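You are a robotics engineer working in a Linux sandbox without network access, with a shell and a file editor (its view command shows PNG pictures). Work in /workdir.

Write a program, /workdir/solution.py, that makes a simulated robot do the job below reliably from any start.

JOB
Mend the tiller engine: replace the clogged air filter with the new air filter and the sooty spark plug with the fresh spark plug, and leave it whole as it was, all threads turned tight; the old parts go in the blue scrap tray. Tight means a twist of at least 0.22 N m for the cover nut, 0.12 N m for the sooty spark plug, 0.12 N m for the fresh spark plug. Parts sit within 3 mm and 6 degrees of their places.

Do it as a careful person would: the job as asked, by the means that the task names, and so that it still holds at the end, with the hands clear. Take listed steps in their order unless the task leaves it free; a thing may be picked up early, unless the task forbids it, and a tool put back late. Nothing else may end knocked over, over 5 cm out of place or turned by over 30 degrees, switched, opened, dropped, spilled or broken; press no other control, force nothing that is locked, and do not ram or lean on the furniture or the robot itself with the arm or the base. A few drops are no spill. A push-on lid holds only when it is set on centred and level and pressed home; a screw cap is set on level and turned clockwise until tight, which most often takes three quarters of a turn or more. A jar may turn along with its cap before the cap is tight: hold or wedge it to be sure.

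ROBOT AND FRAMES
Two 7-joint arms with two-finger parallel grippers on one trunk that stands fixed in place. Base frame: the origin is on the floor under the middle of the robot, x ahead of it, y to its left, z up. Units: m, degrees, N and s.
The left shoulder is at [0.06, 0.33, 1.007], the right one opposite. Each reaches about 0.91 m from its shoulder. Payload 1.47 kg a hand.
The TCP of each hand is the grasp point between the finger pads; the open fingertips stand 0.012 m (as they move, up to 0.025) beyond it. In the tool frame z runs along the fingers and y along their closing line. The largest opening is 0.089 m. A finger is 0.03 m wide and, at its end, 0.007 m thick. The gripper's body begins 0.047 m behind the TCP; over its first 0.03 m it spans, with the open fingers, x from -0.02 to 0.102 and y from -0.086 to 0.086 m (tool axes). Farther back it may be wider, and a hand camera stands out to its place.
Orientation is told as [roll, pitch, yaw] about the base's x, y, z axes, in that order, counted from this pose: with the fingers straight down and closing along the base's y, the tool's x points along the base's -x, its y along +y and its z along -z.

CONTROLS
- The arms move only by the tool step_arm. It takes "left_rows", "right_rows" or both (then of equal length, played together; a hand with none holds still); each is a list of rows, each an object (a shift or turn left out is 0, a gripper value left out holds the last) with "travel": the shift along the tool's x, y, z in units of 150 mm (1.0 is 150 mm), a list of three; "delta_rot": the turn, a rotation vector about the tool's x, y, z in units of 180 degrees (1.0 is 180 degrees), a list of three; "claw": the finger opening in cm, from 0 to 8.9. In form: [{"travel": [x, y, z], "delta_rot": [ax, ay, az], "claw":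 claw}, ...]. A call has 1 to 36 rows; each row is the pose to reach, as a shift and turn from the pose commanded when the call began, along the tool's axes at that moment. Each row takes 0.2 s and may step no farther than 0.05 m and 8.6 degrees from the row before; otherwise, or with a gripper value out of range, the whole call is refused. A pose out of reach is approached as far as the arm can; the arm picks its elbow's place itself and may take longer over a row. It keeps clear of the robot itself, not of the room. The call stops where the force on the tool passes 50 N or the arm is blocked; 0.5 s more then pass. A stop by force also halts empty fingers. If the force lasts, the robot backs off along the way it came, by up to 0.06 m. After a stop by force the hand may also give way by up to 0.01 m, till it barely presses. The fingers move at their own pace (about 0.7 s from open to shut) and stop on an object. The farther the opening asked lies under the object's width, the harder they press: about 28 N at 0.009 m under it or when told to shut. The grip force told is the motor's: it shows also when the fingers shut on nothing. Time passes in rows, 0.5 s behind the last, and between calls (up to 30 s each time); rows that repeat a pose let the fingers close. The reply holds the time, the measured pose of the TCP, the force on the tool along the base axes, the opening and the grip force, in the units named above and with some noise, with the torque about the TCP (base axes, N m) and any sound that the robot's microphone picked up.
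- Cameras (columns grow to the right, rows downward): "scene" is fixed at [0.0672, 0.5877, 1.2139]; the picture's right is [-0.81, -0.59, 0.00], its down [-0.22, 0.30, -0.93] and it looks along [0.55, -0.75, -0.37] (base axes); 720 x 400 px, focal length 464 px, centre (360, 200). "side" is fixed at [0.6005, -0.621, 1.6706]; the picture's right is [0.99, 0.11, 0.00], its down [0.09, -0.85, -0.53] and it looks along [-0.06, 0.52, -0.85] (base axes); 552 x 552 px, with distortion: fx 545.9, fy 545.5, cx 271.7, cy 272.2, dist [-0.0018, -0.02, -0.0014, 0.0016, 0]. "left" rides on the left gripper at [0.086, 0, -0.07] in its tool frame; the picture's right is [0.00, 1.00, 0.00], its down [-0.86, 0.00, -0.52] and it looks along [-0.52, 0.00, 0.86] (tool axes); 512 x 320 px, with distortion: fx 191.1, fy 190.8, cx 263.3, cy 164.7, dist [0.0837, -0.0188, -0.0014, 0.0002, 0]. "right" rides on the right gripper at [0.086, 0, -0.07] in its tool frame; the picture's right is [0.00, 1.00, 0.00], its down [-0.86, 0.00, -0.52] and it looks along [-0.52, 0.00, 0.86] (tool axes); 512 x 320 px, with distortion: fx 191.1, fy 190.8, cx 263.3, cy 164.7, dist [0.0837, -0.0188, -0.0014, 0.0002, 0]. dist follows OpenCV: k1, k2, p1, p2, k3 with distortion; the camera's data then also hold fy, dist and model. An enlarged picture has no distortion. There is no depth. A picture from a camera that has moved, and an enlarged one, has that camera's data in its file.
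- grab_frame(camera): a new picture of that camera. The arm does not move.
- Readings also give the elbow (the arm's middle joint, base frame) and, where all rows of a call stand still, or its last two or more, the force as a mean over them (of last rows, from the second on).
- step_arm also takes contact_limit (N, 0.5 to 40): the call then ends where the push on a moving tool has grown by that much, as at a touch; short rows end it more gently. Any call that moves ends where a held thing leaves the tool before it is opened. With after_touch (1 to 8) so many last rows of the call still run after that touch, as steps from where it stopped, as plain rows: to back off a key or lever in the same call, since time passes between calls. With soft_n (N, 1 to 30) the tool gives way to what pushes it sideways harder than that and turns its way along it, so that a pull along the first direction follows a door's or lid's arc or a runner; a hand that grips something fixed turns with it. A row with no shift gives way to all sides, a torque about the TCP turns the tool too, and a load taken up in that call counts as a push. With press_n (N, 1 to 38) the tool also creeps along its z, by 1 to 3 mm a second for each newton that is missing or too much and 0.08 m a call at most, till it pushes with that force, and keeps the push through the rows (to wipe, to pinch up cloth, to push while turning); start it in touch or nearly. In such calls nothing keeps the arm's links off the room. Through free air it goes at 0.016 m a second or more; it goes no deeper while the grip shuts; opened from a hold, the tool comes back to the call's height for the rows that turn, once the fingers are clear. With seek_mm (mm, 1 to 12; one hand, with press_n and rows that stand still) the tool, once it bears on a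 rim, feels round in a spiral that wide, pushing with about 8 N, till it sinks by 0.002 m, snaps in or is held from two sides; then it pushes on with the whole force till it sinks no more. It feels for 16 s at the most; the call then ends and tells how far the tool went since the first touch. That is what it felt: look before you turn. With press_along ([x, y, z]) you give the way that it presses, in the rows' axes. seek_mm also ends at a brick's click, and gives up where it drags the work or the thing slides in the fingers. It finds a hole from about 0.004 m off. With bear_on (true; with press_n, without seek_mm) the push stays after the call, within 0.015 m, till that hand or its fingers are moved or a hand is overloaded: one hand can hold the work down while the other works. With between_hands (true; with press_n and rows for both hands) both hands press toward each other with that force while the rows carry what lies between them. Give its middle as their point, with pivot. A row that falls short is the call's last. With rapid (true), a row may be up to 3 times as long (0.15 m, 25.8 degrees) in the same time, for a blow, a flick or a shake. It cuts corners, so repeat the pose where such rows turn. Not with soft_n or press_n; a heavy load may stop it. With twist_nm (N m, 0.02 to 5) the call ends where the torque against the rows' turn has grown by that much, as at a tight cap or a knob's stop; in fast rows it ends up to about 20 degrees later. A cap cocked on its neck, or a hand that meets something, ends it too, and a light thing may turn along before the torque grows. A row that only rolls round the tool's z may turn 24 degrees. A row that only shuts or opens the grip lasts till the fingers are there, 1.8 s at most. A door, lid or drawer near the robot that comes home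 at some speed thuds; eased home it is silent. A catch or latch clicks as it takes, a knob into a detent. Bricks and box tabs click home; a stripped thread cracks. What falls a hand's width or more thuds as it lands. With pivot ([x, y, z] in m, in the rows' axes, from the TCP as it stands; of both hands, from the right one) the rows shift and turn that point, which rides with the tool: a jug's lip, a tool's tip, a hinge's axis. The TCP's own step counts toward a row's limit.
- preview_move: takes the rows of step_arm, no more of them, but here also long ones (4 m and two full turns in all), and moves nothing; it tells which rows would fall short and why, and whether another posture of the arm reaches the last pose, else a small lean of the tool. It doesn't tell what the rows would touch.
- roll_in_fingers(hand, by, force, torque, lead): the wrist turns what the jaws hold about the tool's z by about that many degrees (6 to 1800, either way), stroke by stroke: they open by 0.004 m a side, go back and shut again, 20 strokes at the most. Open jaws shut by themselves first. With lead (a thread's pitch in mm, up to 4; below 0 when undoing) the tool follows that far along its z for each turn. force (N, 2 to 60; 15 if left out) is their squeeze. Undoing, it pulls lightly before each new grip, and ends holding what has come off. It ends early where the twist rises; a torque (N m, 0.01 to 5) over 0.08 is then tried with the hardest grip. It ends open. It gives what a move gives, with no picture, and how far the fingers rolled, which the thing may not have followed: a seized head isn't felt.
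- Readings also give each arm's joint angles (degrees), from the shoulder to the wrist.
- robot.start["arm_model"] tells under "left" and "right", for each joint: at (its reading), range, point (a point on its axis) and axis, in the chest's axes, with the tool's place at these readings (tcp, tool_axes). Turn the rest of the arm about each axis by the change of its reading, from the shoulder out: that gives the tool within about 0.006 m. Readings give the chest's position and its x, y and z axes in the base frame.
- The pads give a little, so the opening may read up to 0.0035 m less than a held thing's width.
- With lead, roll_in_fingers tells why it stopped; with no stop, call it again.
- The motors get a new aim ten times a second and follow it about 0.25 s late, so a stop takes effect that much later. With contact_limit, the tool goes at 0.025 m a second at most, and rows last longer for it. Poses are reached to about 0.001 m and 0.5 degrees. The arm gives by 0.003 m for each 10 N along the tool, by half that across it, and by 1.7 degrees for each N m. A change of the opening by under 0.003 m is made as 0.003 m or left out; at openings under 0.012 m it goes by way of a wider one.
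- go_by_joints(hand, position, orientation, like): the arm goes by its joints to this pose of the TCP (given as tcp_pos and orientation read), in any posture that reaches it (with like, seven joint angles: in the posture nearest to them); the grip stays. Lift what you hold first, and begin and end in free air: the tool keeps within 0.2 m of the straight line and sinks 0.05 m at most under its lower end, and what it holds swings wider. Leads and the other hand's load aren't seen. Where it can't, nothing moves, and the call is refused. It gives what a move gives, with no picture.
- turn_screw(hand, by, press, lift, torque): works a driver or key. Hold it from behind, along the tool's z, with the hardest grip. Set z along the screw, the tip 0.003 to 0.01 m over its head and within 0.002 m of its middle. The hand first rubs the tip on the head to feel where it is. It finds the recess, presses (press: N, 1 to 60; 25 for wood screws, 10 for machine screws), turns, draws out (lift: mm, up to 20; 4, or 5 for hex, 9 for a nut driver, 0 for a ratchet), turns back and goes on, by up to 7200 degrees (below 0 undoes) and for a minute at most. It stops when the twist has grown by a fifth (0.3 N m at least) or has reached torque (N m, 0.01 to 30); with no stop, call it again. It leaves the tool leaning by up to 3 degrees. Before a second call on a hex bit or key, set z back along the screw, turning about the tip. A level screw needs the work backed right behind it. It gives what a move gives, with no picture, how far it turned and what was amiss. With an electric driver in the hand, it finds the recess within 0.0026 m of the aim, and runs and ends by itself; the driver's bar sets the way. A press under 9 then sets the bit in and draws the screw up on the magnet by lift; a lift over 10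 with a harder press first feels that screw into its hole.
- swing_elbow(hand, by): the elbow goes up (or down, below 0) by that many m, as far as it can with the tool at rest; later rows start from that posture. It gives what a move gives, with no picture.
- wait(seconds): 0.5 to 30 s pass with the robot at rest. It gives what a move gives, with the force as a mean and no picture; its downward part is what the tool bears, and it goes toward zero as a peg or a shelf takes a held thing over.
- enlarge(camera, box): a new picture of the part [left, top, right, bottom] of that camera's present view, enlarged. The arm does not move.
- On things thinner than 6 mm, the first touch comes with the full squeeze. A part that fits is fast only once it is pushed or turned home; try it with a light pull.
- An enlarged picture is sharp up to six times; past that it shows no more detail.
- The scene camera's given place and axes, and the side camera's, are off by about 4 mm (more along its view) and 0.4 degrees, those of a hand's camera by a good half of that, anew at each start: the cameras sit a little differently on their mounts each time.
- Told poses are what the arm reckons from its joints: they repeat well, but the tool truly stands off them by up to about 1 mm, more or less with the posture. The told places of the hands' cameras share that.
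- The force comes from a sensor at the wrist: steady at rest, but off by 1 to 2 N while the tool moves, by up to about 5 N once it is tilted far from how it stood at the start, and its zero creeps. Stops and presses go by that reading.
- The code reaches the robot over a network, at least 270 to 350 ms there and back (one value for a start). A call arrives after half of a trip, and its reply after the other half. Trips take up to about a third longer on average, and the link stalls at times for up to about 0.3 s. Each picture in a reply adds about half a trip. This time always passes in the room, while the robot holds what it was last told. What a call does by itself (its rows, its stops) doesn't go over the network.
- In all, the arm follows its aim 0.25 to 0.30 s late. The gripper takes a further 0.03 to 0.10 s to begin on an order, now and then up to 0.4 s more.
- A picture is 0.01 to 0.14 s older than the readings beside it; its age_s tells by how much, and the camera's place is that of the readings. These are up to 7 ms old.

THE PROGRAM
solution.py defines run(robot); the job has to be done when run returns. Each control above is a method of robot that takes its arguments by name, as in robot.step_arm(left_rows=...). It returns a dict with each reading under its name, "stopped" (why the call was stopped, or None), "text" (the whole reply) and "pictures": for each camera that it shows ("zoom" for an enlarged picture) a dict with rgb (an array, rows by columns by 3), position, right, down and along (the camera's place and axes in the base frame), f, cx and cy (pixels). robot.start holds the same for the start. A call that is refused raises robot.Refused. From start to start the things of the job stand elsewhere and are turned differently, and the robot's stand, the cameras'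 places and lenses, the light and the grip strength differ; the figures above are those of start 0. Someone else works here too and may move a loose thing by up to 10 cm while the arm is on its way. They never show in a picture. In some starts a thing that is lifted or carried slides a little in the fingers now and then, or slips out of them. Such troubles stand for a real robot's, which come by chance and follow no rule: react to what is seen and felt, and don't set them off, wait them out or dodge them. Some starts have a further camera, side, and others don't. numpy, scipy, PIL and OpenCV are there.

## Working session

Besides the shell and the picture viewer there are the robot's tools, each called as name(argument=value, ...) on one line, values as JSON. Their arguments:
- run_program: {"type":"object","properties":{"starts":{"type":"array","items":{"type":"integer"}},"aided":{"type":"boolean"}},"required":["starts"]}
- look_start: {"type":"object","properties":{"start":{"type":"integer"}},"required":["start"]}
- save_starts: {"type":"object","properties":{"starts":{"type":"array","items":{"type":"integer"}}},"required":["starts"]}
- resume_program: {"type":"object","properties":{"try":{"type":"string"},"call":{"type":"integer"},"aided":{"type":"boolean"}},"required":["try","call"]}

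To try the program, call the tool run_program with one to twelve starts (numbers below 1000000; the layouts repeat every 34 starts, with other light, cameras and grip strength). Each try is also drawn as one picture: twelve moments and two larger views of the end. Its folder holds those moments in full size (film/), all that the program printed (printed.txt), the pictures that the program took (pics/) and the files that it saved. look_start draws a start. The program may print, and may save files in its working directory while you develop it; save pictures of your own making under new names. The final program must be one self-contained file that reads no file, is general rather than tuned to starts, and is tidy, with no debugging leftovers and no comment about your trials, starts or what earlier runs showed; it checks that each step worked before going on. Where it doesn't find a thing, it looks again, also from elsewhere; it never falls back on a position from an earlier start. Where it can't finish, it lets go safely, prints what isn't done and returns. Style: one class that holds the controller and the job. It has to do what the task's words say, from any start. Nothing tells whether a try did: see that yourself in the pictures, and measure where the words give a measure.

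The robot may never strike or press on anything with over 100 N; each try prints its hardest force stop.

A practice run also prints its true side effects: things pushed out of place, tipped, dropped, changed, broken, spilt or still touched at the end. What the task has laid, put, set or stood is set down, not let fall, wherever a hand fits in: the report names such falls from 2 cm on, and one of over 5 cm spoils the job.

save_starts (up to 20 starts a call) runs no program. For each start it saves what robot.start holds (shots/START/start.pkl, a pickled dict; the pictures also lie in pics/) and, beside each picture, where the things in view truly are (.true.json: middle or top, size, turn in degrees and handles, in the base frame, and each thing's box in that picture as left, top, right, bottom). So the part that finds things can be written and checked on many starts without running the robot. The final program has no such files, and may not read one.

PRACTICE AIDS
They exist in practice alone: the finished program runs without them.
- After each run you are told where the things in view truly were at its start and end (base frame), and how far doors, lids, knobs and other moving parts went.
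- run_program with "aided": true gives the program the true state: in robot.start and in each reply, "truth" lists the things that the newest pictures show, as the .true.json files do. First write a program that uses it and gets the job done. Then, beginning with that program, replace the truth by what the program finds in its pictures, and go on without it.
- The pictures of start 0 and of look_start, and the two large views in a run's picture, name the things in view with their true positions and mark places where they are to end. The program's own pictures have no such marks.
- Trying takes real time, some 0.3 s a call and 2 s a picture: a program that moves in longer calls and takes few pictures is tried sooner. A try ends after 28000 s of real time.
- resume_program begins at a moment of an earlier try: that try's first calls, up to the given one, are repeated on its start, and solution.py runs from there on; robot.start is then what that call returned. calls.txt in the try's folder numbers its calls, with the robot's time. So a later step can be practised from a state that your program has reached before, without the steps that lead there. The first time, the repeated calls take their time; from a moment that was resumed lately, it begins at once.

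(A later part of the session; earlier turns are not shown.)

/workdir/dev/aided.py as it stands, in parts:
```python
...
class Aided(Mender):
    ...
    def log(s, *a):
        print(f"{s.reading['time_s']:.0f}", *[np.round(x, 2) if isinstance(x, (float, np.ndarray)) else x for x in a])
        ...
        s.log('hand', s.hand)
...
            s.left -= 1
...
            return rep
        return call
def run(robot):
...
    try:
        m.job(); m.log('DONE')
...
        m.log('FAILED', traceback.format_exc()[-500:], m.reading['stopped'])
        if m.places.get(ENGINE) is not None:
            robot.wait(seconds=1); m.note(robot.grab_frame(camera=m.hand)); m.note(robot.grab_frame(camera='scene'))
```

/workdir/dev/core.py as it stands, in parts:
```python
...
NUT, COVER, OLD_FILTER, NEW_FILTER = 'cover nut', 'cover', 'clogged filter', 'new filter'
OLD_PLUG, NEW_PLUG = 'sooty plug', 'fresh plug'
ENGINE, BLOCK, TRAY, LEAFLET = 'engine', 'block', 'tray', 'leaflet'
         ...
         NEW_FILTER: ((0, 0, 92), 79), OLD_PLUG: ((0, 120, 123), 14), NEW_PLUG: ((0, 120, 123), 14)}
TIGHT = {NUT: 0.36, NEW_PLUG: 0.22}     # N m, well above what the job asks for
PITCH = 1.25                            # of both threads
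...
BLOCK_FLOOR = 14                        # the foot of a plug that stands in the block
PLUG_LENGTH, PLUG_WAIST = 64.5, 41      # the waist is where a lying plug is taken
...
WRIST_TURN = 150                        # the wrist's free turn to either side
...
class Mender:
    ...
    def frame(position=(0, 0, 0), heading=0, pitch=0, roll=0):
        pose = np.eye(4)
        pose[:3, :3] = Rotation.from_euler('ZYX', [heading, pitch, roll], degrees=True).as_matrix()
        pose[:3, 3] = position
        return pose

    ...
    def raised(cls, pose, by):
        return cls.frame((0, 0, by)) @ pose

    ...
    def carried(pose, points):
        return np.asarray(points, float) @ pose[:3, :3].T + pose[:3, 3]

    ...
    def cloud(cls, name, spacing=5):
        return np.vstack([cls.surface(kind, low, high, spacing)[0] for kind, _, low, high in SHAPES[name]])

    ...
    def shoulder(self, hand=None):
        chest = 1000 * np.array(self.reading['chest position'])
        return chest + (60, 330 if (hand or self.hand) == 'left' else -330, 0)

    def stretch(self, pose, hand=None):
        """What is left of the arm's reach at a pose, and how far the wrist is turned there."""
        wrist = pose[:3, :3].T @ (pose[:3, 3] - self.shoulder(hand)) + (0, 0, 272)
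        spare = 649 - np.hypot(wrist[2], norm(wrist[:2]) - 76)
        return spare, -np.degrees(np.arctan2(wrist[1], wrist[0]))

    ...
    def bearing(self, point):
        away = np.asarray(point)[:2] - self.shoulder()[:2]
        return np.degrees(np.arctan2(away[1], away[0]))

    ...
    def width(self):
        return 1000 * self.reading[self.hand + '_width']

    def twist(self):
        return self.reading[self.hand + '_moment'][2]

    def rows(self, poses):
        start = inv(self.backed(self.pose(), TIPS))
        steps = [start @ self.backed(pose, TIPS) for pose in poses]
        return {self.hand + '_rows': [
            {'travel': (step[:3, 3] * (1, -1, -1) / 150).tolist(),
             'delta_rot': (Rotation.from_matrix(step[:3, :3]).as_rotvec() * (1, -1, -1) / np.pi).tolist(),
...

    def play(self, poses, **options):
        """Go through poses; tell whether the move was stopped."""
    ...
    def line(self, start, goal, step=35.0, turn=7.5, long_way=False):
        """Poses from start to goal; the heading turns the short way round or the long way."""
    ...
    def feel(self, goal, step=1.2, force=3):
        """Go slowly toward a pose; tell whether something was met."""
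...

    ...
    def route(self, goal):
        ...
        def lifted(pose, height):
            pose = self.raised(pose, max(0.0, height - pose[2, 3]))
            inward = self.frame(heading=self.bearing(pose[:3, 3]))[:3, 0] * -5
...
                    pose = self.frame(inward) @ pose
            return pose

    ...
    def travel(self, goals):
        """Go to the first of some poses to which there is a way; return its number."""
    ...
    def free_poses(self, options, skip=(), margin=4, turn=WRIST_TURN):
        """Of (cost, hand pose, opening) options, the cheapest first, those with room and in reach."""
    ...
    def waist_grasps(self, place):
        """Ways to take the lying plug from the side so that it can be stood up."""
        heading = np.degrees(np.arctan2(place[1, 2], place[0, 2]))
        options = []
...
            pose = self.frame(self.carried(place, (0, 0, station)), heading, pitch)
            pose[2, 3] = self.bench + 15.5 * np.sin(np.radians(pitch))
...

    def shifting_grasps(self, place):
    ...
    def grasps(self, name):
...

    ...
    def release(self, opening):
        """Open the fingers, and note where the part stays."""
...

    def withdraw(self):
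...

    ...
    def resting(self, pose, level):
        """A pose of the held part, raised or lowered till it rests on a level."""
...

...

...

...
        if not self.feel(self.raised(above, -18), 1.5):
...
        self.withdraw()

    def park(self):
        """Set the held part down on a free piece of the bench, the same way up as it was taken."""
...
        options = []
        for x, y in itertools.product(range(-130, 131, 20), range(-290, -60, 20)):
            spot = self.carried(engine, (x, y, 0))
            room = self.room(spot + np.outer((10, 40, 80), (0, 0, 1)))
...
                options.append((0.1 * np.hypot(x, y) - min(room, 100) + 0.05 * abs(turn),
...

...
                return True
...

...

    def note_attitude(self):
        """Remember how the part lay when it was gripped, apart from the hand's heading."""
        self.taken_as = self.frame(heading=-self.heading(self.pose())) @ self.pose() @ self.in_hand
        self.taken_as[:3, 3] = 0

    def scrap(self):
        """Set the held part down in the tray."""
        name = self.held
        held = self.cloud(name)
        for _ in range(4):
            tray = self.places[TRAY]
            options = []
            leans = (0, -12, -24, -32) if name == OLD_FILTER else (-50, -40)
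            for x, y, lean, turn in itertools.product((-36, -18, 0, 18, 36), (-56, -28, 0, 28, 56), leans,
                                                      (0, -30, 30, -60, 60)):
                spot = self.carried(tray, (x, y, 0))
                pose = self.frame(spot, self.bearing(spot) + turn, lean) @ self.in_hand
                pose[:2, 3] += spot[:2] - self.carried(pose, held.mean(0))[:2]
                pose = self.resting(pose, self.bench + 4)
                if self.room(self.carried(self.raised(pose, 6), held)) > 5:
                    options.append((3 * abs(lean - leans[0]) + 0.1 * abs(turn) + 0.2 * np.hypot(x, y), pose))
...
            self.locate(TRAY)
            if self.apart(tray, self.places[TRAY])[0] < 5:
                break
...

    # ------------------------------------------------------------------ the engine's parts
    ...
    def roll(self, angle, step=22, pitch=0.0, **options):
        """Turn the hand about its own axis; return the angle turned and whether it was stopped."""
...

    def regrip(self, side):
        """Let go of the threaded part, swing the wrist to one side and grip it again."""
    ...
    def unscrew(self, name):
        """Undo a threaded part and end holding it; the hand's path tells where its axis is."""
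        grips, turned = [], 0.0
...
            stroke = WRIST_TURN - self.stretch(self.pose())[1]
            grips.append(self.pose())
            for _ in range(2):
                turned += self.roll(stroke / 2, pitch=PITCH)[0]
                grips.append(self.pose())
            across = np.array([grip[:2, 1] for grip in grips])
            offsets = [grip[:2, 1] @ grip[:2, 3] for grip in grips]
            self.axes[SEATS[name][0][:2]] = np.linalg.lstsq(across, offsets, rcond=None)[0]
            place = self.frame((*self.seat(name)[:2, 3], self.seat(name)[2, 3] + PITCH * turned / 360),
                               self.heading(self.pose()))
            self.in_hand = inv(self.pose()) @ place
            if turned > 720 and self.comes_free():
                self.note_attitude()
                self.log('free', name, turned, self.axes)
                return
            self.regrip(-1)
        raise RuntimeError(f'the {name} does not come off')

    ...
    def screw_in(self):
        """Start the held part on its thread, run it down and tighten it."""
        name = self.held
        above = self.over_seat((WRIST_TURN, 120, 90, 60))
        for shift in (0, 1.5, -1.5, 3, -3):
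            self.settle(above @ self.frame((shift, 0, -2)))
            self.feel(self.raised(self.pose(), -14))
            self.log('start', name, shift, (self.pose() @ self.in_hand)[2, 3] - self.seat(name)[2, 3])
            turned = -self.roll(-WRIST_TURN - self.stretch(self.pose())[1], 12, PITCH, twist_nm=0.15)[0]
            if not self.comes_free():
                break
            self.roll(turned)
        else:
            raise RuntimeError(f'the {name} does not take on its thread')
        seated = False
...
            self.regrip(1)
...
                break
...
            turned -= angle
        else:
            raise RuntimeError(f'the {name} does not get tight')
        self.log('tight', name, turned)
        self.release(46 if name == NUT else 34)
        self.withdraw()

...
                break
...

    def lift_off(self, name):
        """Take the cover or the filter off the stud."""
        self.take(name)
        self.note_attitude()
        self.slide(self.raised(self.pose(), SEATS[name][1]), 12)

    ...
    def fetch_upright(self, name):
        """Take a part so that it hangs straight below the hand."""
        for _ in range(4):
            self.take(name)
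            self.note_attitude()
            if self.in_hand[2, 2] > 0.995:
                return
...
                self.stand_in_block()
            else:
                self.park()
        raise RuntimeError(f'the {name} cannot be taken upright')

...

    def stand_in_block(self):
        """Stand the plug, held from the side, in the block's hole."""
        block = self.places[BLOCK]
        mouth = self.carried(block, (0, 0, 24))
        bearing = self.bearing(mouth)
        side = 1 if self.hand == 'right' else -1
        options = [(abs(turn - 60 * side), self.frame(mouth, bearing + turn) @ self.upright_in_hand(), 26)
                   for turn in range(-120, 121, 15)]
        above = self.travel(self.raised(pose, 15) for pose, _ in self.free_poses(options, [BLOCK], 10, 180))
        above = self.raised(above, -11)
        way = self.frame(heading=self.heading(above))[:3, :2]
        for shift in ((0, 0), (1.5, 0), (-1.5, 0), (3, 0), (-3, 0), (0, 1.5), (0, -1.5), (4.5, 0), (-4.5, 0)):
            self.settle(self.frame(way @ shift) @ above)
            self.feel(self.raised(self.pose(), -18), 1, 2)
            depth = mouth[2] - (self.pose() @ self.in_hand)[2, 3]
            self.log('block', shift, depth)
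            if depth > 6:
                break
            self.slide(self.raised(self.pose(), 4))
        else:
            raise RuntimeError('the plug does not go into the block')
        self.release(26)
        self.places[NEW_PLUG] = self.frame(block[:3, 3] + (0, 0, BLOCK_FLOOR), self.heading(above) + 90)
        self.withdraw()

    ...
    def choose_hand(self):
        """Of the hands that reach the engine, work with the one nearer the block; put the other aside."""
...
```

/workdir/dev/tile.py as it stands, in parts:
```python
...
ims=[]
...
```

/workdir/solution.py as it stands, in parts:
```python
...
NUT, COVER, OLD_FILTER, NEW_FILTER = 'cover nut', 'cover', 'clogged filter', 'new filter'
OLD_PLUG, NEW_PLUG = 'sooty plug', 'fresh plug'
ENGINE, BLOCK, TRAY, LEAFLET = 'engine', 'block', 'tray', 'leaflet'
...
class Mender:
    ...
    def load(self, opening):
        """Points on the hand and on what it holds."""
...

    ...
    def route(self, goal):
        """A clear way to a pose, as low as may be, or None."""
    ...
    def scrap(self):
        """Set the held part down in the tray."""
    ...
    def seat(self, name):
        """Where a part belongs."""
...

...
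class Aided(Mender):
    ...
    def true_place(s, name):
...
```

```bash
cd /workdir; python3 - <<'E'
s=open('dev/core.py').read()
s=s.replace("""        grips, turned = [], 0.0
        while turned < 9 * 360:
""","""        grips, turned = [], 0.0
        for _ in range(STROKES):
""")
a=s.index("        seated = False\n"); b=s.index("        self.log('tight', name, turned)")
s=s[:a]+'''        seated = False
        for _ in range(STROKES):
            self.regrip(1)
            if seated and self.tighten():
                break
            angle, seated = self.roll(-WRIST_TURN - self.stretch(self.pose())[1], 12, PITCH, twist_nm=0.15)
            turned -= angle
        else:
            raise RuntimeError(f'the {name} does not get tight')
'''+s[b:]
s=s.replace('''    def lift_off(self, name):''','''    def tighten(self):
        """Turn the seated part on in small steps; tell whether the twist has come up to its mark."""
        mark, idle = TIGHT[self.held], self.twist()
        angle, stopped = self.roll(-85, 2.5, PITCH, twist_nm=0.7 * mark)
        twists = [0.0]
        for _ in range(18 if stopped else 0):
            self.roll(-1.8)
            twists.append(self.twist() - idle)
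            if np.mean(twists[-2:]) > mark:
                break
        self.log('tighten', angle, np.array(twists), self.width())
        return np.mean(twists[-2:]) > mark

    def lift_off(self, name):''')
s=s.replace("""            while height and self.stretch(pose)[0] < 4 and norm((pose[:3, 3] - self.shoulder())[:2]) > 300:
                pose = self.frame(inward) @ pose
""","""            for _ in range(60 if height else 0):
                if self.stretch(pose)[0] < 4:
                    pose = self.frame(inward) @ pose
""")
s=s.replace("TIGHT = {NUT: 0.38, NEW_PLUG: 0.26} ","TIGHT = {NUT: 0.36, NEW_PLUG: 0.22} ")
s=s.replace("BLOCK_FLOOR = 14 ","STROKES = 18                            # more than either thread needs\nBLOCK_FLOOR = 14 ")
# parking the lying plug: only where it can then be taken by the waist
a=s.index("    def set_down"); b=s.index("    def note_attitude")
s=s[:a]+'''    def placings(self, options):
        """Of (cost, pose) options for the held part, the hand's poses that have room, the cheapest first."""
        hands = [(cost, pose @ inv(self.in_hand), self.loose_opening()) for cost, pose in options]
        return (pose for pose, _ in self.free_poses(hands, margin=3))

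    def loose_opening(self):
        return min(self.width() + 14, 76)

    def set_down(self, hands):
        """Lower the held part at the first of some hand poses to which there is a way, and let go."""
        above = self.travel(self.raised(pose, 12) for pose in hands)
        if not self.feel(self.raised(above, -18), 1.5):
            raise RuntimeError(f'nothing bears the {self.held}')
        self.release(self.loose_opening())
        self.withdraw()

    def park(self):
        """Set the held part down on a free piece of the bench, the same way up as it was taken."""
        engine, middle = self.places[ENGINE], self.cloud(self.held).mean(0)
        attitude = self.resting(self.taken_as, 0)
        attitude[:2, 3] -= self.carried(attitude, middle)[:2]
        options = []
        for x, y in itertools.product(range(-130, 131, 20), range(-290, -60, 20)):
            spot = self.carried(engine, (x, y, 0))
            room = self.room(spot + np.outer((10, 40, 80), (0, 0, 1)))
            for turn in (0, -45, 45, -90, 90, -135, 135) if room > 55 else ():
                options.append((0.1 * np.hypot(x, y) - min(room, 100) + 0.05 * abs(turn),
                                self.frame(spot, self.bearing(spot) + turn) @ attitude))

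        def handy(hand):
            if self.held != NEW_PLUG:
                return True
            return next(self.free_poses(self.waist_grasps(hand @ self.in_hand)[:1], (), 18, 120), None)

        self.set_down(filter(handy, self.placings(options)))

'''+s[b:]
s=s.replace('''        for station, pitch in itertools.product((PLUG_WAIST, PLUG_WAIST - 4, PLUG_WAIST + 4), (18, 10, 26)):
            pose = self.frame(self.carried(place, (0, 0, station)), heading, pitch)
            pose[2, 3] = self.bench + 15.5 * np.sin(np.radians(pitch))
            yield abs(station - PLUG_WAIST) + abs(pitch - 18), pose, 24
''','''        options = []
        for station, pitch in itertools.product((PLUG_WAIST, PLUG_WAIST - 3, PLUG_WAIST + 3), (18, 10)):
            pose = self.frame(self.carried(place, (0, 0, station)), heading, pitch)
            pose[2, 3] = self.bench + 15.5 * np.sin(np.radians(pitch))
            options.append((abs(station - PLUG_WAIST) + abs(pitch - 18), pose, 24))
        return options
''')
s=s.replace('''                lying = self.frame(spot, self.bearing(spot) + turn, -90) @ self.in_hand
''','')
s=s.replace('''            opening = min(self.width() + 14, 80)
            hands = [(cost, pose @ inv(self.in_hand), opening) for cost, pose in options]
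            self.travel(self.raised(pose, 50) for pose, _ in self.free_poses(hands, margin=3))
''','''            self.travel(self.raised(pose, 50) for pose in self.placings(options))
''')
s=s.replace("        self.set_down(options, self.bench + 4)\n","        self.set_down(self.placings(options))\n")
s=s.replace("if name == NEW_PLUG and self.in_hand[0, 2] > 0.9 and self.width() < 16:","if name == NEW_PLUG and self.by_waist():")
s=s.replace('''    def stand_in_block(self):''','''    def by_waist(self):
        """Whether the plug is held so that the hand can stand it up."""
        tip = self.in_hand[:3, 3]
        return self.in_hand[0, 2] > 0.9 and self.in_hand[2, 2] > 0 and tip[0] < -34 and self.width() < 16

    def stand_in_block(self):''')
open('dev/core.py','w').write(s)
s=open('dev/aided.py').read()
s=s.replace('''def run(robot):
    m = Aided(robot)
''','''class Watchdog:
    def __init__(s, robot, calls=1100, seconds=1700):
        s.robot, s.left, s.start, s.Refused = robot, calls, robot.start, robot.Refused
        s.until = robot.start['time_s'] + seconds; s.now = 0
    def __getattr__(s, name):
        def call(**kw):
            s.left -= 1
            if s.left < 0 or s.now > s.until: raise KeyboardInterrupt('watchdog')
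            rep = getattr(s.robot, name)(**kw); s.now = rep.get('time_s') or s.now
            return rep
        return call
def run(robot):
    import signal
    m = Aided(Watchdog(robot))
''').replace("    except Exception:","    except BaseException:").replace("    import signal\n","")
open('dev/aided.py','w').write(s)
E
grep -n "while " dev/core.py; cat dev/core.py dev/aided.py > solution.py; python3 -c "import solution"; grep -n "def travel" -A12 dev/core.py | head -20
```

```text
318:    def travel(self, goals):
319-        """Go to the first of some poses to which there is a way; return its number."""
320-        for number, goal in enumerate(itertools.islice(goals, 12)):
321-            poses = self.route(goal)
322-            if poses:
323-                if self.play(poses):
324-                    raise RuntimeError('the hand was stopped: ' + self.reading['stopped'])
325-                return goal
326-        raise RuntimeError('no clear way for the hand')
327-
328-    # ------------------------------------------------------------------ taking and putting
329-
330-    def free_poses(self, options, skip=(), margin=4, turn=WRIST_TURN):
```

run_program(starts=[2,5,6,8,30,33], aided=true)

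```text
start 2: the program ran to its end; ended at 667 s after 400 calls; force stops 0; side effects: te plug is still touched; picture: runs/017_start2/film.png
truly, at the start (base frame, m): new air filter middle [0.735, -0.227, 0.764], turned 100.0 degrees; air cleaner cover middle [0.6, -0.132, 0.865], turned -90.0 degrees; fresh spark plug middle [0.706, -0.149, 0.749], turned -75.0 degrees; cover nut middle [0.6, -0.132, 0.909], turned -90.0 degrees; sooty spark plug middle [0.6, -0.012, 0.895], turned -90.0 degrees; blue scrap tray top [0.61, 0.22, 0.744], turned -90.0 degrees
truly, at the end (base frame, m): new air filter middle [0.6, -0.132, 0.856], turned 112.0 degrees; air cleaner cover middle [0.601, -0.132, 0.865], turned -85.0 degrees; fresh spark plug middle [0.551, -0.273, 0.803], turned 156.0 degrees; cover nut middle [0.6, -0.132, 0.909], turned -108.0 degrees; sooty spark plug middle [0.609, 0.21, 0.753], turned 146.0 degrees; blue scrap tray top [0.61, 0.22, 0.744], turned -90.0 degrees
24 hand right
36 knob 159.1
171 free cover nut 1879.63 {(0, 0): array([ 599.75492977, -132.08069631])}
178 held travel cover nut off [ 0.   0.2 -0.2] tilt 0 0 w 18.1 g 27.4
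206 held travel cover off [-0.7  0.4 -1. ] tilt 0 0 w 42.4 g 28.2
235 held travel clogged filter off [0.  0.5 1. ] tilt 0 0 w 54.8 g 27.7
239 held travel clogged filter off [0.  0.2 0.4] tilt 0 0 w 54.8 g 27.5
267 held travel new filter off [ 0.5 -0.4 -0.1] tilt 0 0 w 55.2 g 28.0
278 slip_on new filter -0.2
299 held travel cover off [ 0.2 -0.6  0.4] tilt 0 0 w 43.7 g 27.5
309 slip_on cover -0.4
329 held travel cover nut off [-0.   0.3  0.2] tilt 0 0 w 18.1 g 28.1
336 start cover nut 0 6.3
466 tighten -5.77 [0.   0.21 0.32 0.22 0.37 0.31 0.37 0.39] 16.8
466 tight cover nut 1904.55
579 free sooty plug 2070.82 {(0, 0): array([ 599.75492977, -132.08069631]), (0, 120): array([599.74411045, -12.15115862])}
587 held travel sooty plug off [ 0.   0.1 -1.5] tilt 40 40 w 20.8 g 27.4
591 held travel sooty plug off [-0.1  0.4 -1.5] tilt 39 40 w 20.8 g 28.2
621 held travel fresh plug off [ 3.2 -0.8  0.1] tilt 96 98 w 12.8 g 27.6
634 moved fresh plug [ 688.32 -256.13  753.36] [ 688.77 -252.14  753.49] 98
655 held travel fresh plug off [0.7 0.3 0.5] tilt 0 0 w 12.8 g 27.7
662 block (0, 0) -4.79
664 FAILED ~~~^^^^^^^^^^
  File "solution.py", line 669, in fetch_upright
    self.stand_in_block()
    ~~~~~~~~~~~~~~~~~~~^^
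  File "solution.py", line 697, in stand_in_block
    self.slide(self.raised(self.pose(), 4))
    ~~~~~~~~~~^^^^^^^^^^^^^^^^^^^^^^^^^^^^^
  File "solution.py", line 263, in slide
    raise RuntimeError('the hand was stopped: ' + self.reading['stopped'])
RuntimeError: the hand was stopped: stopped in row 1 (right hand): the arm was blocked; the commanded pose is now the measured one
 stopped in row 1 (right hand): the arm was blocked; the commanded pose is now the measured one

start 5: the program ran to its end; ended at 303 s after 197 calls; force stops 0; side effects: none; picture: runs/017_start5/film.png
truly, at the start (base frame, m): new air filter middle [0.569, -0.28, 0.764], turned -43.0 degrees; air cleaner cover middle [0.7, -0.232, 0.865], turned -90.0 degrees; fresh spark plug middle [0.711, -0.316, 0.749], turned -14.0 degrees; cover nut middle [0.7, -0.232, 0.909], turned -90.0 degrees; sooty spark plug middle [0.7, -0.112, 0.895], turned -90.0 degrees; blue scrap tray top [0.71, 0.12, 0.744], turned -90.0 degrees
truly, at the end (base frame, m): new air filter middle [0.7, -0.231, 0.856], turned -40.0 degrees; air cleaner cover middle [0.634, -0.524, 0.773], turned -111.0 degrees; fresh spark plug middle [0.711, -0.316, 0.749], turned -14.0 degrees; cover nut middle [0.751, -0.461, 0.75], turned -14.0 degrees; clogged air filter middle [0.697, 0.095, 0.768], turned -57.0 degrees; sooty spark plug middle [0.7, -0.112, 0.895], turned -90.0 degrees; blue scrap tray top [0.71, 0.12, 0.744], turned -90.0 degrees
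24 hand right
39 knob 158.9
177 free cover nut 2049.76 {(0, 0): array([ 699.89316475, -232.27260571])}
184 held travel cover nut off [ 0.1  0.8 -0.7] tilt 1 0 w 18.1 g 28.1
213 held travel cover off [ 0.3  0.3 -0.4] tilt 0 0 w 44.0 g 28.0
241 held travel clogged filter off [-0.4  0.6  0.5] tilt 12 12 w 56.0 g 27.8
246 held travel clogged filter off [-0.1 -0.   0. ] tilt 12 12 w 56.0 g 28.0
272 held travel new filter off [ 0.3 -0.  -0.4] tilt 0 0 w 55.6 g 28.2
282 slip_on new filter 0.2
300 FAILED eat((np.clip(turn, -120, 120), 0, -90, 90))
  File "solution.py", line 587, in over_seat
    return self.travel(pose for pose in poses if self.within_reach(pose, 160))
           ~~~~~~~~~~~^^^^^^^^^^^^^^^^^^^^^^^^^^^^^^^^^^^^^^^^^^^^^^^^^^^^^^^^
  File "solution.py", line 802, in travel
    goal = super().travel(goals)
  File "solution.py", line 323, in travel
    if self.play(poses):
       ~~~~~~~~~^^^^^^^
  File "solution.py", line 241, in play
    raise LookupError(name)
LookupError: cover
 stopped in row 4 (right hand): the held thing left the tool; the commanded pose is now the measured one

start 6: the program ran to its end; ended at 606 s after 367 calls; force stops 0; side effects: te plug old is still touched; picture: runs/017_start6/film.png
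truly, at the start (base frame, m): new air filter middle [0.738, -0.168, 0.764], turned 12.0 degrees; air cleaner cover middle [0.6, -0.132, 0.865], turned -90.0 degrees; fresh spark plug middle [0.549, -0.311, 0.749], turned 100.0 degrees; cover nut middle [0.6, -0.132, 0.909], turned -90.0 degrees; sooty spark plug middle [0.6, -0.012, 0.895], turned -90.0 degrees; blue scrap tray top [0.61, 0.22, 0.744], turned -90.0 degrees
truly, at the end (base frame, m): new air filter middle [0.6, -0.131, 0.856], turned 21.0 degrees; air cleaner cover middle [0.6, -0.132, 0.865], turned -79.0 degrees; fresh spark plug middle [0.549, -0.311, 0.749], turned 100.0 degrees; cover nut middle [0.6, -0.132, 0.909], turned -104.0 degrees; clogged air filter middle [0.596, 0.224, 0.768], turned -57.0 degrees; sooty spark plug middle [0.6, -0.012, 0.912], turned -180.0 degrees; blue scrap tray top [0.61, 0.22, 0.744], turned -90.0 degrees; scrap tray middle [0.61, 0.22, 0.755], turned -90.0 degrees; leaflet middle [0.946, 0.014, 0.873], turned -96.0 degrees
23 hand right
38 knob 158.7
182 free cover nut 1880.89 {(0, 0): array([ 599.56193813, -132.10632256])}
189 held travel cover nut off [ 0.  -0.3 -1.3] tilt 0 0 w 18.0 g 28.1
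217 held travel cover off [ 0.3 -0.1 -1.2] tilt 0 0 w 42.4 g 27.8
244 held travel clogged filter off [ 0.1 -0.7 -5.3] tilt 11 12 w 54.4 g 27.9
248 held travel clogged filter off [-0.4 -1.  -6.4] tilt 11 12 w 54.4 g 28.1
274 held travel new filter off [ 0.  -0.6 -0.3] tilt 1 0 w 55.6 g 27.1
286 slip_on new filter 0.2
306 held travel cover off [-0.3 -0.6  1.2] tilt 0 0 w 42.8 g 25.8
319 slip_on cover -0.8
340 held travel cover nut off [-0.6  0.3  0.5] tilt 1 0 w 18.0 g 27.9
345 start cover nut 0 6.3
484 tighten -9.3 [0.   0.29 0.32 0.29 0.32 0.39 0.34] 16.8
484 tight cover nut 1897.62
602 free sooty plug 2070.12 {(0, 0): array([ 599.56193813, -132.10632256]), (0, 120): array([599.732174  , -11.94566736])}
602 FAILED ); m.log('DONE')
    ~~~~~^^
  File "solution.py", line 754, in job
    self.scrap()
    ~~~~~~~~~~^^
  File "solution.py", line 511, in scrap
    self.travel(self.raised(pose, 50) for pose in self.placings(options))
    ~~~~~~~~~~~^^^^^^^^^^^^^^^^^^^^^^^^^^^^^^^^^^^^^^^^^^^^^^^^^^^^^^^^^^
  File "solution.py", line 802, in travel
    goal = super().travel(goals)
  File "solution.py", line 326, in travel
    raise RuntimeError('no clear way for the hand')
RuntimeError: no clear way for the hand
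 None

start 8: the program ran to its end; ended at 289 s after 175 calls; force stops 0; side effects: te filter is still touched; picture: runs/017_start8/film.png
truly, at the start (base frame, m): new air filter middle [0.766, -0.09, 0.764], turned -17.0 degrees; air cleaner cover middle [0.6, -0.032, 0.865], turned -90.0 degrees; fresh spark plug middle [0.478, -0.197, 0.749], turned -136.0 degrees; cover nut middle [0.6, -0.032, 0.909], turned -90.0 degrees; sooty spark plug middle [0.6, 0.088, 0.895], turned -90.0 degrees; blue scrap tray top [0.61, 0.32, 0.744], turned -90.0 degrees
truly, at the end (base frame, m): new air filter middle [0.765, -0.089, 0.764], turned -17.0 degrees; air cleaner cover middle [0.59, -0.301, 0.773], turned -113.0 degrees; fresh spark plug middle [0.478, -0.197, 0.749], turned -136.0 degrees; cover nut middle [0.69, -0.201, 0.75], turned -171.0 degrees; sooty spark plug middle [0.6, 0.088, 0.895], turned -90.0 degrees; blue scrap tray top [0.61, 0.32, 0.744], turned -90.0 degrees; leaflet middle [0.978, 0.144, 0.873], turned -98.0 degrees; scrap tray middle [0.61, 0.32, 0.755], turned -90.0 degrees
22 hand right
36 knob 159.1
170 free cover nut 1888.84 {(0, 0): array([600.69698641, -32.69939064])}
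177 held travel cover nut off [-0.1  0.5  0.3] tilt 0 1 w 18.1 g 28.1
203 held travel cover off [-1.3  0.5 -1.4] tilt 0 0 w 44.0 g 27.4
230 held travel clogged filter off [-0.1  1.  -0.4] tilt 25 25 w 55.5 g 28.0
233 held travel clogged filter off [ 0.2  0.8 -0.4] tilt 24 24 w 55.5 g 27.7
256 FAILED self.park()
    ~~~~~~~~~^^
  File "solution.py", line 488, in park
    self.set_down(filter(handy, self.placings(options)))
    ~~~~~~~~~~~~~^^^^^^^^^^^^^^^^^^^^^^^^^^^^^^^^^^^^^^^
  File "solution.py", line 464, in set_down
    above = self.travel(self.raised(pose, 12) for pose in hands)
  File "solution.py", line 802, in travel
    goal = super().travel(goals)
  File "solution.py", line 326, in travel
    raise RuntimeError('no clear way for the hand')
RuntimeError: no clear way for the hand
 None

start 30: the program ran to its end; ended at 7 s after 6 calls; force stops 0; side effects: none; picture: runs/017_start30/film.png
truly, at the start (base frame, m): new air filter middle [0.648, 0.004, 0.764], turned 80.0 degrees; air cleaner cover middle [0.6, 0.168, 0.865], turned -90.0 degrees; fresh spark plug middle [0.685, 0.181, 0.749], turned -142.0 degrees; cover nut middle [0.6, 0.168, 0.909], turned -90.0 degrees; sooty spark plug middle [0.6, 0.288, 0.895], turned -90.0 degrees; blue scrap tray top [0.61, 0.52, 0.744], turned -90.0 degrees
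truly, at the end (base frame, m): new air filter middle [0.648, 0.004, 0.764], turned 80.0 degrees; air cleaner cover middle [0.6, 0.168, 0.865], turned -90.0 degrees; fresh spark plug middle [0.685, 0.181, 0.749], turned -142.0 degrees; cover nut middle [0.6, 0.168, 0.909], turned -90.0 degrees; sooty spark plug middle [0.6, 0.288, 0.895], turned -90.0 degrees; blue scrap tray top [0.61, 0.52, 0.744], turned -90.0 degrees
4 FAILED ast):
  File "solution.py", line 837, in run
    m.job(); m.log('DONE')
    ~~~~~^^
  File "solution.py", line 738, in job
    self.survey()
    ~~~~~~~~~~~^^
  File "solution.py", line 816, in survey
    s.travel([P]); s.zoom_at(s.carried(E, (30, y, 0)), 250, 'overview')
    ~~~~~~~~^^^^^
  File "solution.py", line 802, in travel
    goal = super().travel(goals)
  File "solution.py", line 326, in travel
    raise RuntimeError('no clear way for the hand')
RuntimeError: no clear way for the hand
 None

start 33: the program ran to its end; ended at 619 s after 358 calls; force stops 0; side effects: te plug old is still touched; picture: runs/017_start33/film.png
truly, at the start (base frame, m): new air filter middle [0.716, -0.255, 0.764], turned 73.0 degrees; air cleaner cover middle [0.6, -0.132, 0.865], turned -90.0 degrees; fresh spark plug middle [0.528, -0.151, 0.752], turned 85.0 degrees; cover nut middle [0.6, -0.132, 0.909], turned -90.0 degrees; sooty spark plug middle [0.6, -0.012, 0.895], turned -90.0 degrees; blue scrap tray top [0.61, 0.22, 0.744], turned -90.0 degrees
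truly, at the end (base frame, m): new air filter middle [0.601, -0.132, 0.856], turned 87.0 degrees; air cleaner cover middle [0.6, -0.132, 0.865], turned -85.0 degrees; fresh spark plug middle [0.528, -0.151, 0.752], turned 85.0 degrees; cover nut middle [0.6, -0.132, 0.909], turned -108.0 degrees; clogged air filter middle [0.593, 0.227, 0.768], turned -58.0 degrees; sooty spark plug middle [0.6, -0.013, 0.912], turned -180.0 degrees; blue scrap tray top [0.61, 0.22, 0.744], turned -90.0 degrees; scrap tray middle [0.61, 0.22, 0.755], turned -90.0 degrees; leaflet middle [0.879, 0.097, 0.873], turned -75.0 degrees
24 hand right
36 knob 159.1
168 free cover nut 1879.52 {(0, 0): array([ 600.09391354, -132.30064926])}
176 held travel cover nut off [-0.3 -0.7  0.1] tilt 0 0 w 18.1 g 27.6
203 held travel cover off [-0.5  0.8  0.2] tilt 0 0 w 42.4 g 27.6
233 held travel clogged filter off [-0.1  0.   0.1] tilt 12 12 w 54.8 g 27.6
238 held travel clogged filter off [-0.6  0.4  0.5] tilt 12 12 w 54.8 g 27.8
266 held travel new filter off [0.9 0.  0.3] tilt 0 0 w 55.6 g 27.7
276 slip_on new filter 0.2
298 held travel cover off [0.1 0.5 0.6] tilt 0 0 w 43.7 g 27.7
308 slip_on cover -0.5
333 held travel cover nut off [0.3 0.2 0. ] tilt 0 0 w 18.1 g 27.6
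339 start cover nut 0 6.3
487 tighten -7.9 [0.   0.26 0.29 0.36 0.3  0.38 0.45] 16.8
487 tight cover nut 1903.3
614 free sooty plug 2070.7 {(0, 0): array([ 600.09391354, -132.30064926]), (0, 120): array([600.25481974, -12.32499277])}
614 FAILED ); m.log('DONE')
    ~~~~~^^
  File "solution.py", line 754, in job
    self.scrap()
    ~~~~~~~~~~^^
  File "solution.py", line 511, in scrap
    self.travel(self.raised(pose, 50) for pose in self.placings(options))
    ~~~~~~~~~~~^^^^^^^^^^^^^^^^^^^^^^^^^^^^^^^^^^^^^^^^^^^^^^^^^^^^^^^^^^
  File "solution.py", line 802, in travel
    goal = super().travel(goals)
  File "solution.py", line 326, in travel
    raise RuntimeError('no clear way for the hand')
RuntimeError: no clear way for the hand
 None
```

```bash
cd /workdir; ls runs/017_start2/film; cat > dev/p2.py <<'E'
import sys,pickle,glob,json,time; sys.path.insert(0,'/workdir')
from solution import *
class R:
    def preview_move(s,**k): print('   preview asked',len(list(k.values())[0])); return {'text':'every row is in reach'}
def mk(st):
    r=R(); r.start=pickle.load(open(f'shots/{st}/start.pkl','rb'))
    m=Aided(r); m.axes={}
    for f in glob.glob(f'shots/{st}/pics/*.true.json'):
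        for t in json.load(open(f))['things']: m.truth[t['name']]=t
    stud=np.array(m.truth['cover nut']['centre'])*1000
    E=m.places[ENGINE]=m.frame((stud[0],stud[1],740)); m.places[BLOCK]=E@m.frame((-50,-140,0)); m.places[LEAFLET] = E @ m.frame((170, 150, 0), 0, 30)
    m.places.update({n:m.seat(n) for n in (NUT,COVER,OLD_PLUG)})
    for n in (NEW_FILTER,NEW_PLUG,TRAY): m.places[n]=m.true_place(n)
    m.hand='left' if st==30 else 'right'
    return m
def setpose(m,P,w):
    m.pose=lambda:P; m.width=lambda:w
if __name__=='__main__':
    m=mk(6); pl=m.places.pop(OLD_PLUG); m.places.pop(NEW_FILTER); m.places[OLD_FILTER]=m.frame((596,224,744))
    P=m.frame(pl[:3,3]+(0,0,17+13),m.bearing(pl[:3,3])+150); setpose(m,P,20.8); m.claw=0
    m.held=OLD_PLUG; m.in_hand=m.frame((0,0,-13))
    def trav(goals):
        n=0
        for g in goals:
            n+=1
            if n<4: print(np.round(g[:3,3]),m.stretch(g),m.route(g) is not None)
        print('goals',n); raise SystemExit
    m.travel=trav; m.scrap()
E
python3 dev/p2.py; python3 dev/tile.py /tmp/m.png 2 0.9 runs/017_start2/film/$(ls runs/017_start2/film | tail -1) $(ls runs/017_start2/pics/*zoom.png | tail -1) $(ls runs/017_start2/pics/*scene.png | tail -1) $(ls runs/017_start2/pics/*right.png | tail -1)
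```

```text
00_0s.png
01_29s.png
02_64s.png
03_87s.png
04_126s.png
05_160s.png
06_222s.png
07_281s.png
08_391s.png
09_486s.png
10_637s.png
11_667s.png
goals 0
```

View /tmp/m.png

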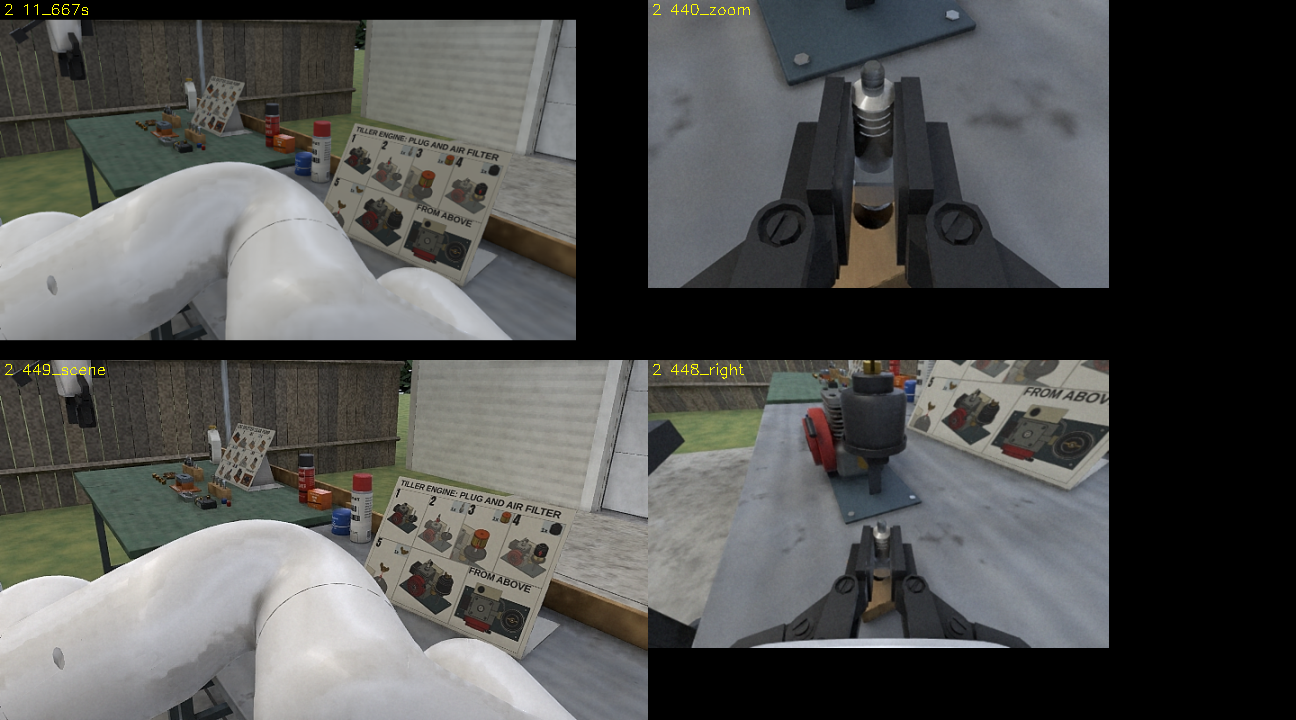

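```bash
cd /workdir; cat > dev/e14.py <<'E'

def run(robot):
    m = Aided(Watchdog(robot, 200, 200)); m.axes = {}
    stud = np.array(m.truth['cover nut']['centre']) * 1000
    E = m.places[ENGINE] = m.frame((stud[0], stud[1], 740)); m.places[BLOCK] = E @ m.frame((-50, -140, 0))
    m.places.update({n: m.seat(n) for n in (NUT, COVER)})
    for n in (NEW_FILTER,): m.places[n] = m.true_place(n)
    m.choose_hand(); m.claw = 13
    pv = robot.preview_move
    def show(tag):
        r = m.reading; h = m.hand
        print(tag, np.round(m.pose()[:3, 3]), np.round(r[h + '_joint angles']).astype(int).tolist(), r[h + '_elbow'], (r['stopped'] or '')[:60])
    c = m.places[BLOCK][:3, 3]; b = m.bearing(c)
    goal = m.frame(c + (0, 0, 200), b)
    if m.route(goal) is None:
        for lw in (False, True): print(robot.preview_move(**m.rows(m.line(m.pose(), goal, 50, 20, lw)))['text'][:500])
        return
    m.travel([goal]); show('down')
    side = 1 if m.hand == 'right' else -1
    for turn in (60, 35, -35) if side > 0 else (35, 60):
        P = m.frame(c + (0, 0, 85), b + turn, -80)
        try: m.travel([P])
        except RuntimeError as e: print(turn, e); continue
        show(turn); m.feel(m.raised(P, -30), 1.5, 3); show('  low'); m.play([P]); m.travel([goal])
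E
cat dev/core.py dev/aided.py dev/e14.py > solution.py
cat > dev/p3.py <<'E'
from p2 import *
m=mk(8); m.places[COVER]=m.frame((590,-301,740)); m.places[NUT]=m.frame((690,-201,740),-171); m.places[OLD_FILTER]=m.frame((575,264,744))
g,o=next(m.grasps(NEW_FILTER)); setpose(m,g,55.); m.claw=0; m.held=NEW_FILTER; m.in_hand=inv(g)@m.places.pop(NEW_FILTER); m.note_attitude()
def trav(goals):
    n=0
    for g in goals:
        n+=1
        if n<4: print(np.round(g[:3,3]),m.stretch(g),m.route(g) is not None)
    print('goals',n); raise SystemExit
m.travel=trav; print(m.stretch(g)); m.park()
E
cd dev; sed -i "s#f'shots/#f'/workdir/shots/#g" p2.py; python3 p3.py
```

```text
(np.float64(28.138734682716517), np.float64(28.62607977528576))
[ 730. -302.  775.] (np.float64(108.89370021982302), np.float64(-1.9309491238499983e-14)) False
[ 730. -322.  775.] (np.float64(109.4333522950003), np.float64(-1.6038087548147653e-14)) False
[ 730. -302.  775.] (np.float64(91.80655132837501), np.float64(-48.76743496893365)) False
goals 157
```

run_program(starts=[2,30,31], aided=true)

```text
start 2: the program ran to its end; ended at 52 s after 22 calls; force stops 0; side effects: none; picture: runs/018_start2/film.png
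truly, at the start (base frame, m): new air filter middle [0.735, -0.227, 0.764], turned 100.0 degrees; air cleaner cover middle [0.6, -0.132, 0.865], turned -90.0 degrees; fresh spark plug middle [0.706, -0.149, 0.749], turned -75.0 degrees; cover nut middle [0.6, -0.132, 0.909], turned -90.0 degrees; sooty spark plug middle [0.6, -0.012, 0.895], turned -90.0 degrees; blue scrap tray top [0.61, 0.22, 0.744], turned -90.0 degrees
truly, at the end (base frame, m): new air filter middle [0.735, -0.227, 0.764], turned 100.0 degrees; air cleaner cover middle [0.6, -0.132, 0.865], turned -90.0 degrees; fresh spark plug middle [0.706, -0.149, 0.749], turned -75.0 degrees; cover nut middle [0.6, -0.132, 0.909], turned -90.0 degrees; sooty spark plug middle [0.6, -0.012, 0.895], turned -90.0 degrees; blue scrap tray top [0.61, 0.22, 0.744], turned -90.0 degrees
down [ 550. -272.  939.] [30, 5, -25, 112, 3, 64, -2] [0.1359, -0.311, 1.2939] 
60 [ 550. -273.  826.] [20, 45, -49, 126, 102, 109, -156] [0.2902, -0.2869, 1.1898] 
  low [ 550. -272.  795.] [19, 50, -46, 125, 105, 110, -159] [0.306, -0.2871, 1.169] 
35 [ 550. -270.  825.] [79, -95, -114, 153, -6, -13, -106] [0.0498, -0.6241, 0.9619] 
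  low [ 550. -273.  795.] [78, -98, -118, 150, -9, -11, -108] [0.0469, -0.6199, 0.942] 
-35 [ 549. -272.  825.] [21, 21, 12, 146, -118, 77, 167] [0.2001, -0.2662, 1.262] 
  low [ 550. -272.  795.] [21, 28, 11, 144, -119, 80, 170] [0.227, -0.2539, 1.2421]

start 30: the program ran to its end; ended at 5 s after 5 calls; force stops 0; side effects: none; picture: runs/018_start30/film.png
truly, at the start (base frame, m): new air filter middle [0.648, 0.004, 0.764], turned 80.0 degrees; air cleaner cover middle [0.6, 0.168, 0.865], turned -90.0 degrees; fresh spark plug middle [0.685, 0.181, 0.749], turned -142.0 degrees; cover nut middle [0.6, 0.168, 0.909], turned -90.0 degrees; sooty spark plug middle [0.6, 0.288, 0.895], turned -90.0 degrees; blue scrap tray top [0.61, 0.52, 0.744], turned -90.0 degrees
truly, at the end (base frame, m): new air filter middle [0.648, 0.004, 0.764], turned 80.0 degrees; air cleaner cover middle [0.6, 0.168, 0.865], turned -90.0 degrees; fresh spark plug middle [0.685, 0.181, 0.749], turned -142.0 degrees; cover nut middle [0.6, 0.168, 0.909], turned -90.0 degrees; sooty spark plug middle [0.6, 0.288, 0.895], turned -90.0 degrees; blue scrap tray top [0.61, 0.52, 0.744], turned -90.0 degrees
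left hand would fall short: row 4, 5, 6, 7, 8, 9, 10 (row 4: joint 7 at its end (1 is at the shoulder); short by 0.01 m and 3.0 degrees; another posture of the arm reaches the last pose)
left hand would fall short: row 10, 11 (row 10: joint 7 at its end (1 is at the shoulder); short by 0.02 m and 156.0 degrees; another posture of the arm reaches the last pose)

start 31: the program ran to its end; ended at 53 s after 22 calls; force stops 0; side effects: none; picture: runs/018_start31/film.png
truly, at the start (base frame, m): new air filter middle [0.746, -0.294, 0.764], turned 88.0 degrees; air cleaner cover middle [0.6, -0.332, 0.865], turned -90.0 degrees; fresh spark plug middle [0.604, -0.551, 0.749], turned 126.0 degrees; cover nut middle [0.6, -0.332, 0.909], turned -90.0 degrees; sooty spark plug middle [0.6, -0.212, 0.895], turned -90.0 degrees; blue scrap tray top [0.61, 0.02, 0.744], turned -90.0 degrees; scrap tray middle [0.61, 0.02, 0.755], turned -90.0 degrees
truly, at the end (base frame, m): new air filter middle [0.746, -0.294, 0.764], turned 88.0 degrees; air cleaner cover middle [0.6, -0.332, 0.865], turned -90.0 degrees; fresh spark plug middle [0.604, -0.551, 0.749], turned 126.0 degrees; cover nut middle [0.6, -0.332, 0.909], turned -90.0 degrees; sooty spark plug middle [0.6, -0.212, 0.895], turned -90.0 degrees; blue scrap tray top [0.61, 0.02, 0.744], turned -90.0 degrees; leaflet middle [0.902, -0.304, 0.873], turned -90.0 degrees
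down [ 550. -472.  940.] [-44, 9, 30, 108, -5, 65, 3] [0.144, -0.3749, 1.2891] 
60 [ 550. -472.  825.] [-58, 34, 13, 124, 82, 74, -156] [0.177, -0.498, 1.2231] 
  low [ 549. -471.  795.] [-58, 38, 13, 122, 82, 74, -158] [0.1881, -0.5118, 1.204] 
35 [ 550. -472.  825.] [-50, 23, 9, 143, 117, 70, -169] [0.1709, -0.448, 1.2571] 
  low [ 551. -472.  796.] [-49, 29, 8, 141, 117, 72, -172] [0.188, -0.4669, 1.2382] 
-35 [ 550. -471.  825.] [-47, 37, 53, 146, -131, 96, 154] [0.227, -0.4478, 1.2231] 
  low [ 550. -472.  794.] [-43, 42, 48, 144, -134, 99, 156] [0.2499, -0.454, 1.1992]
```

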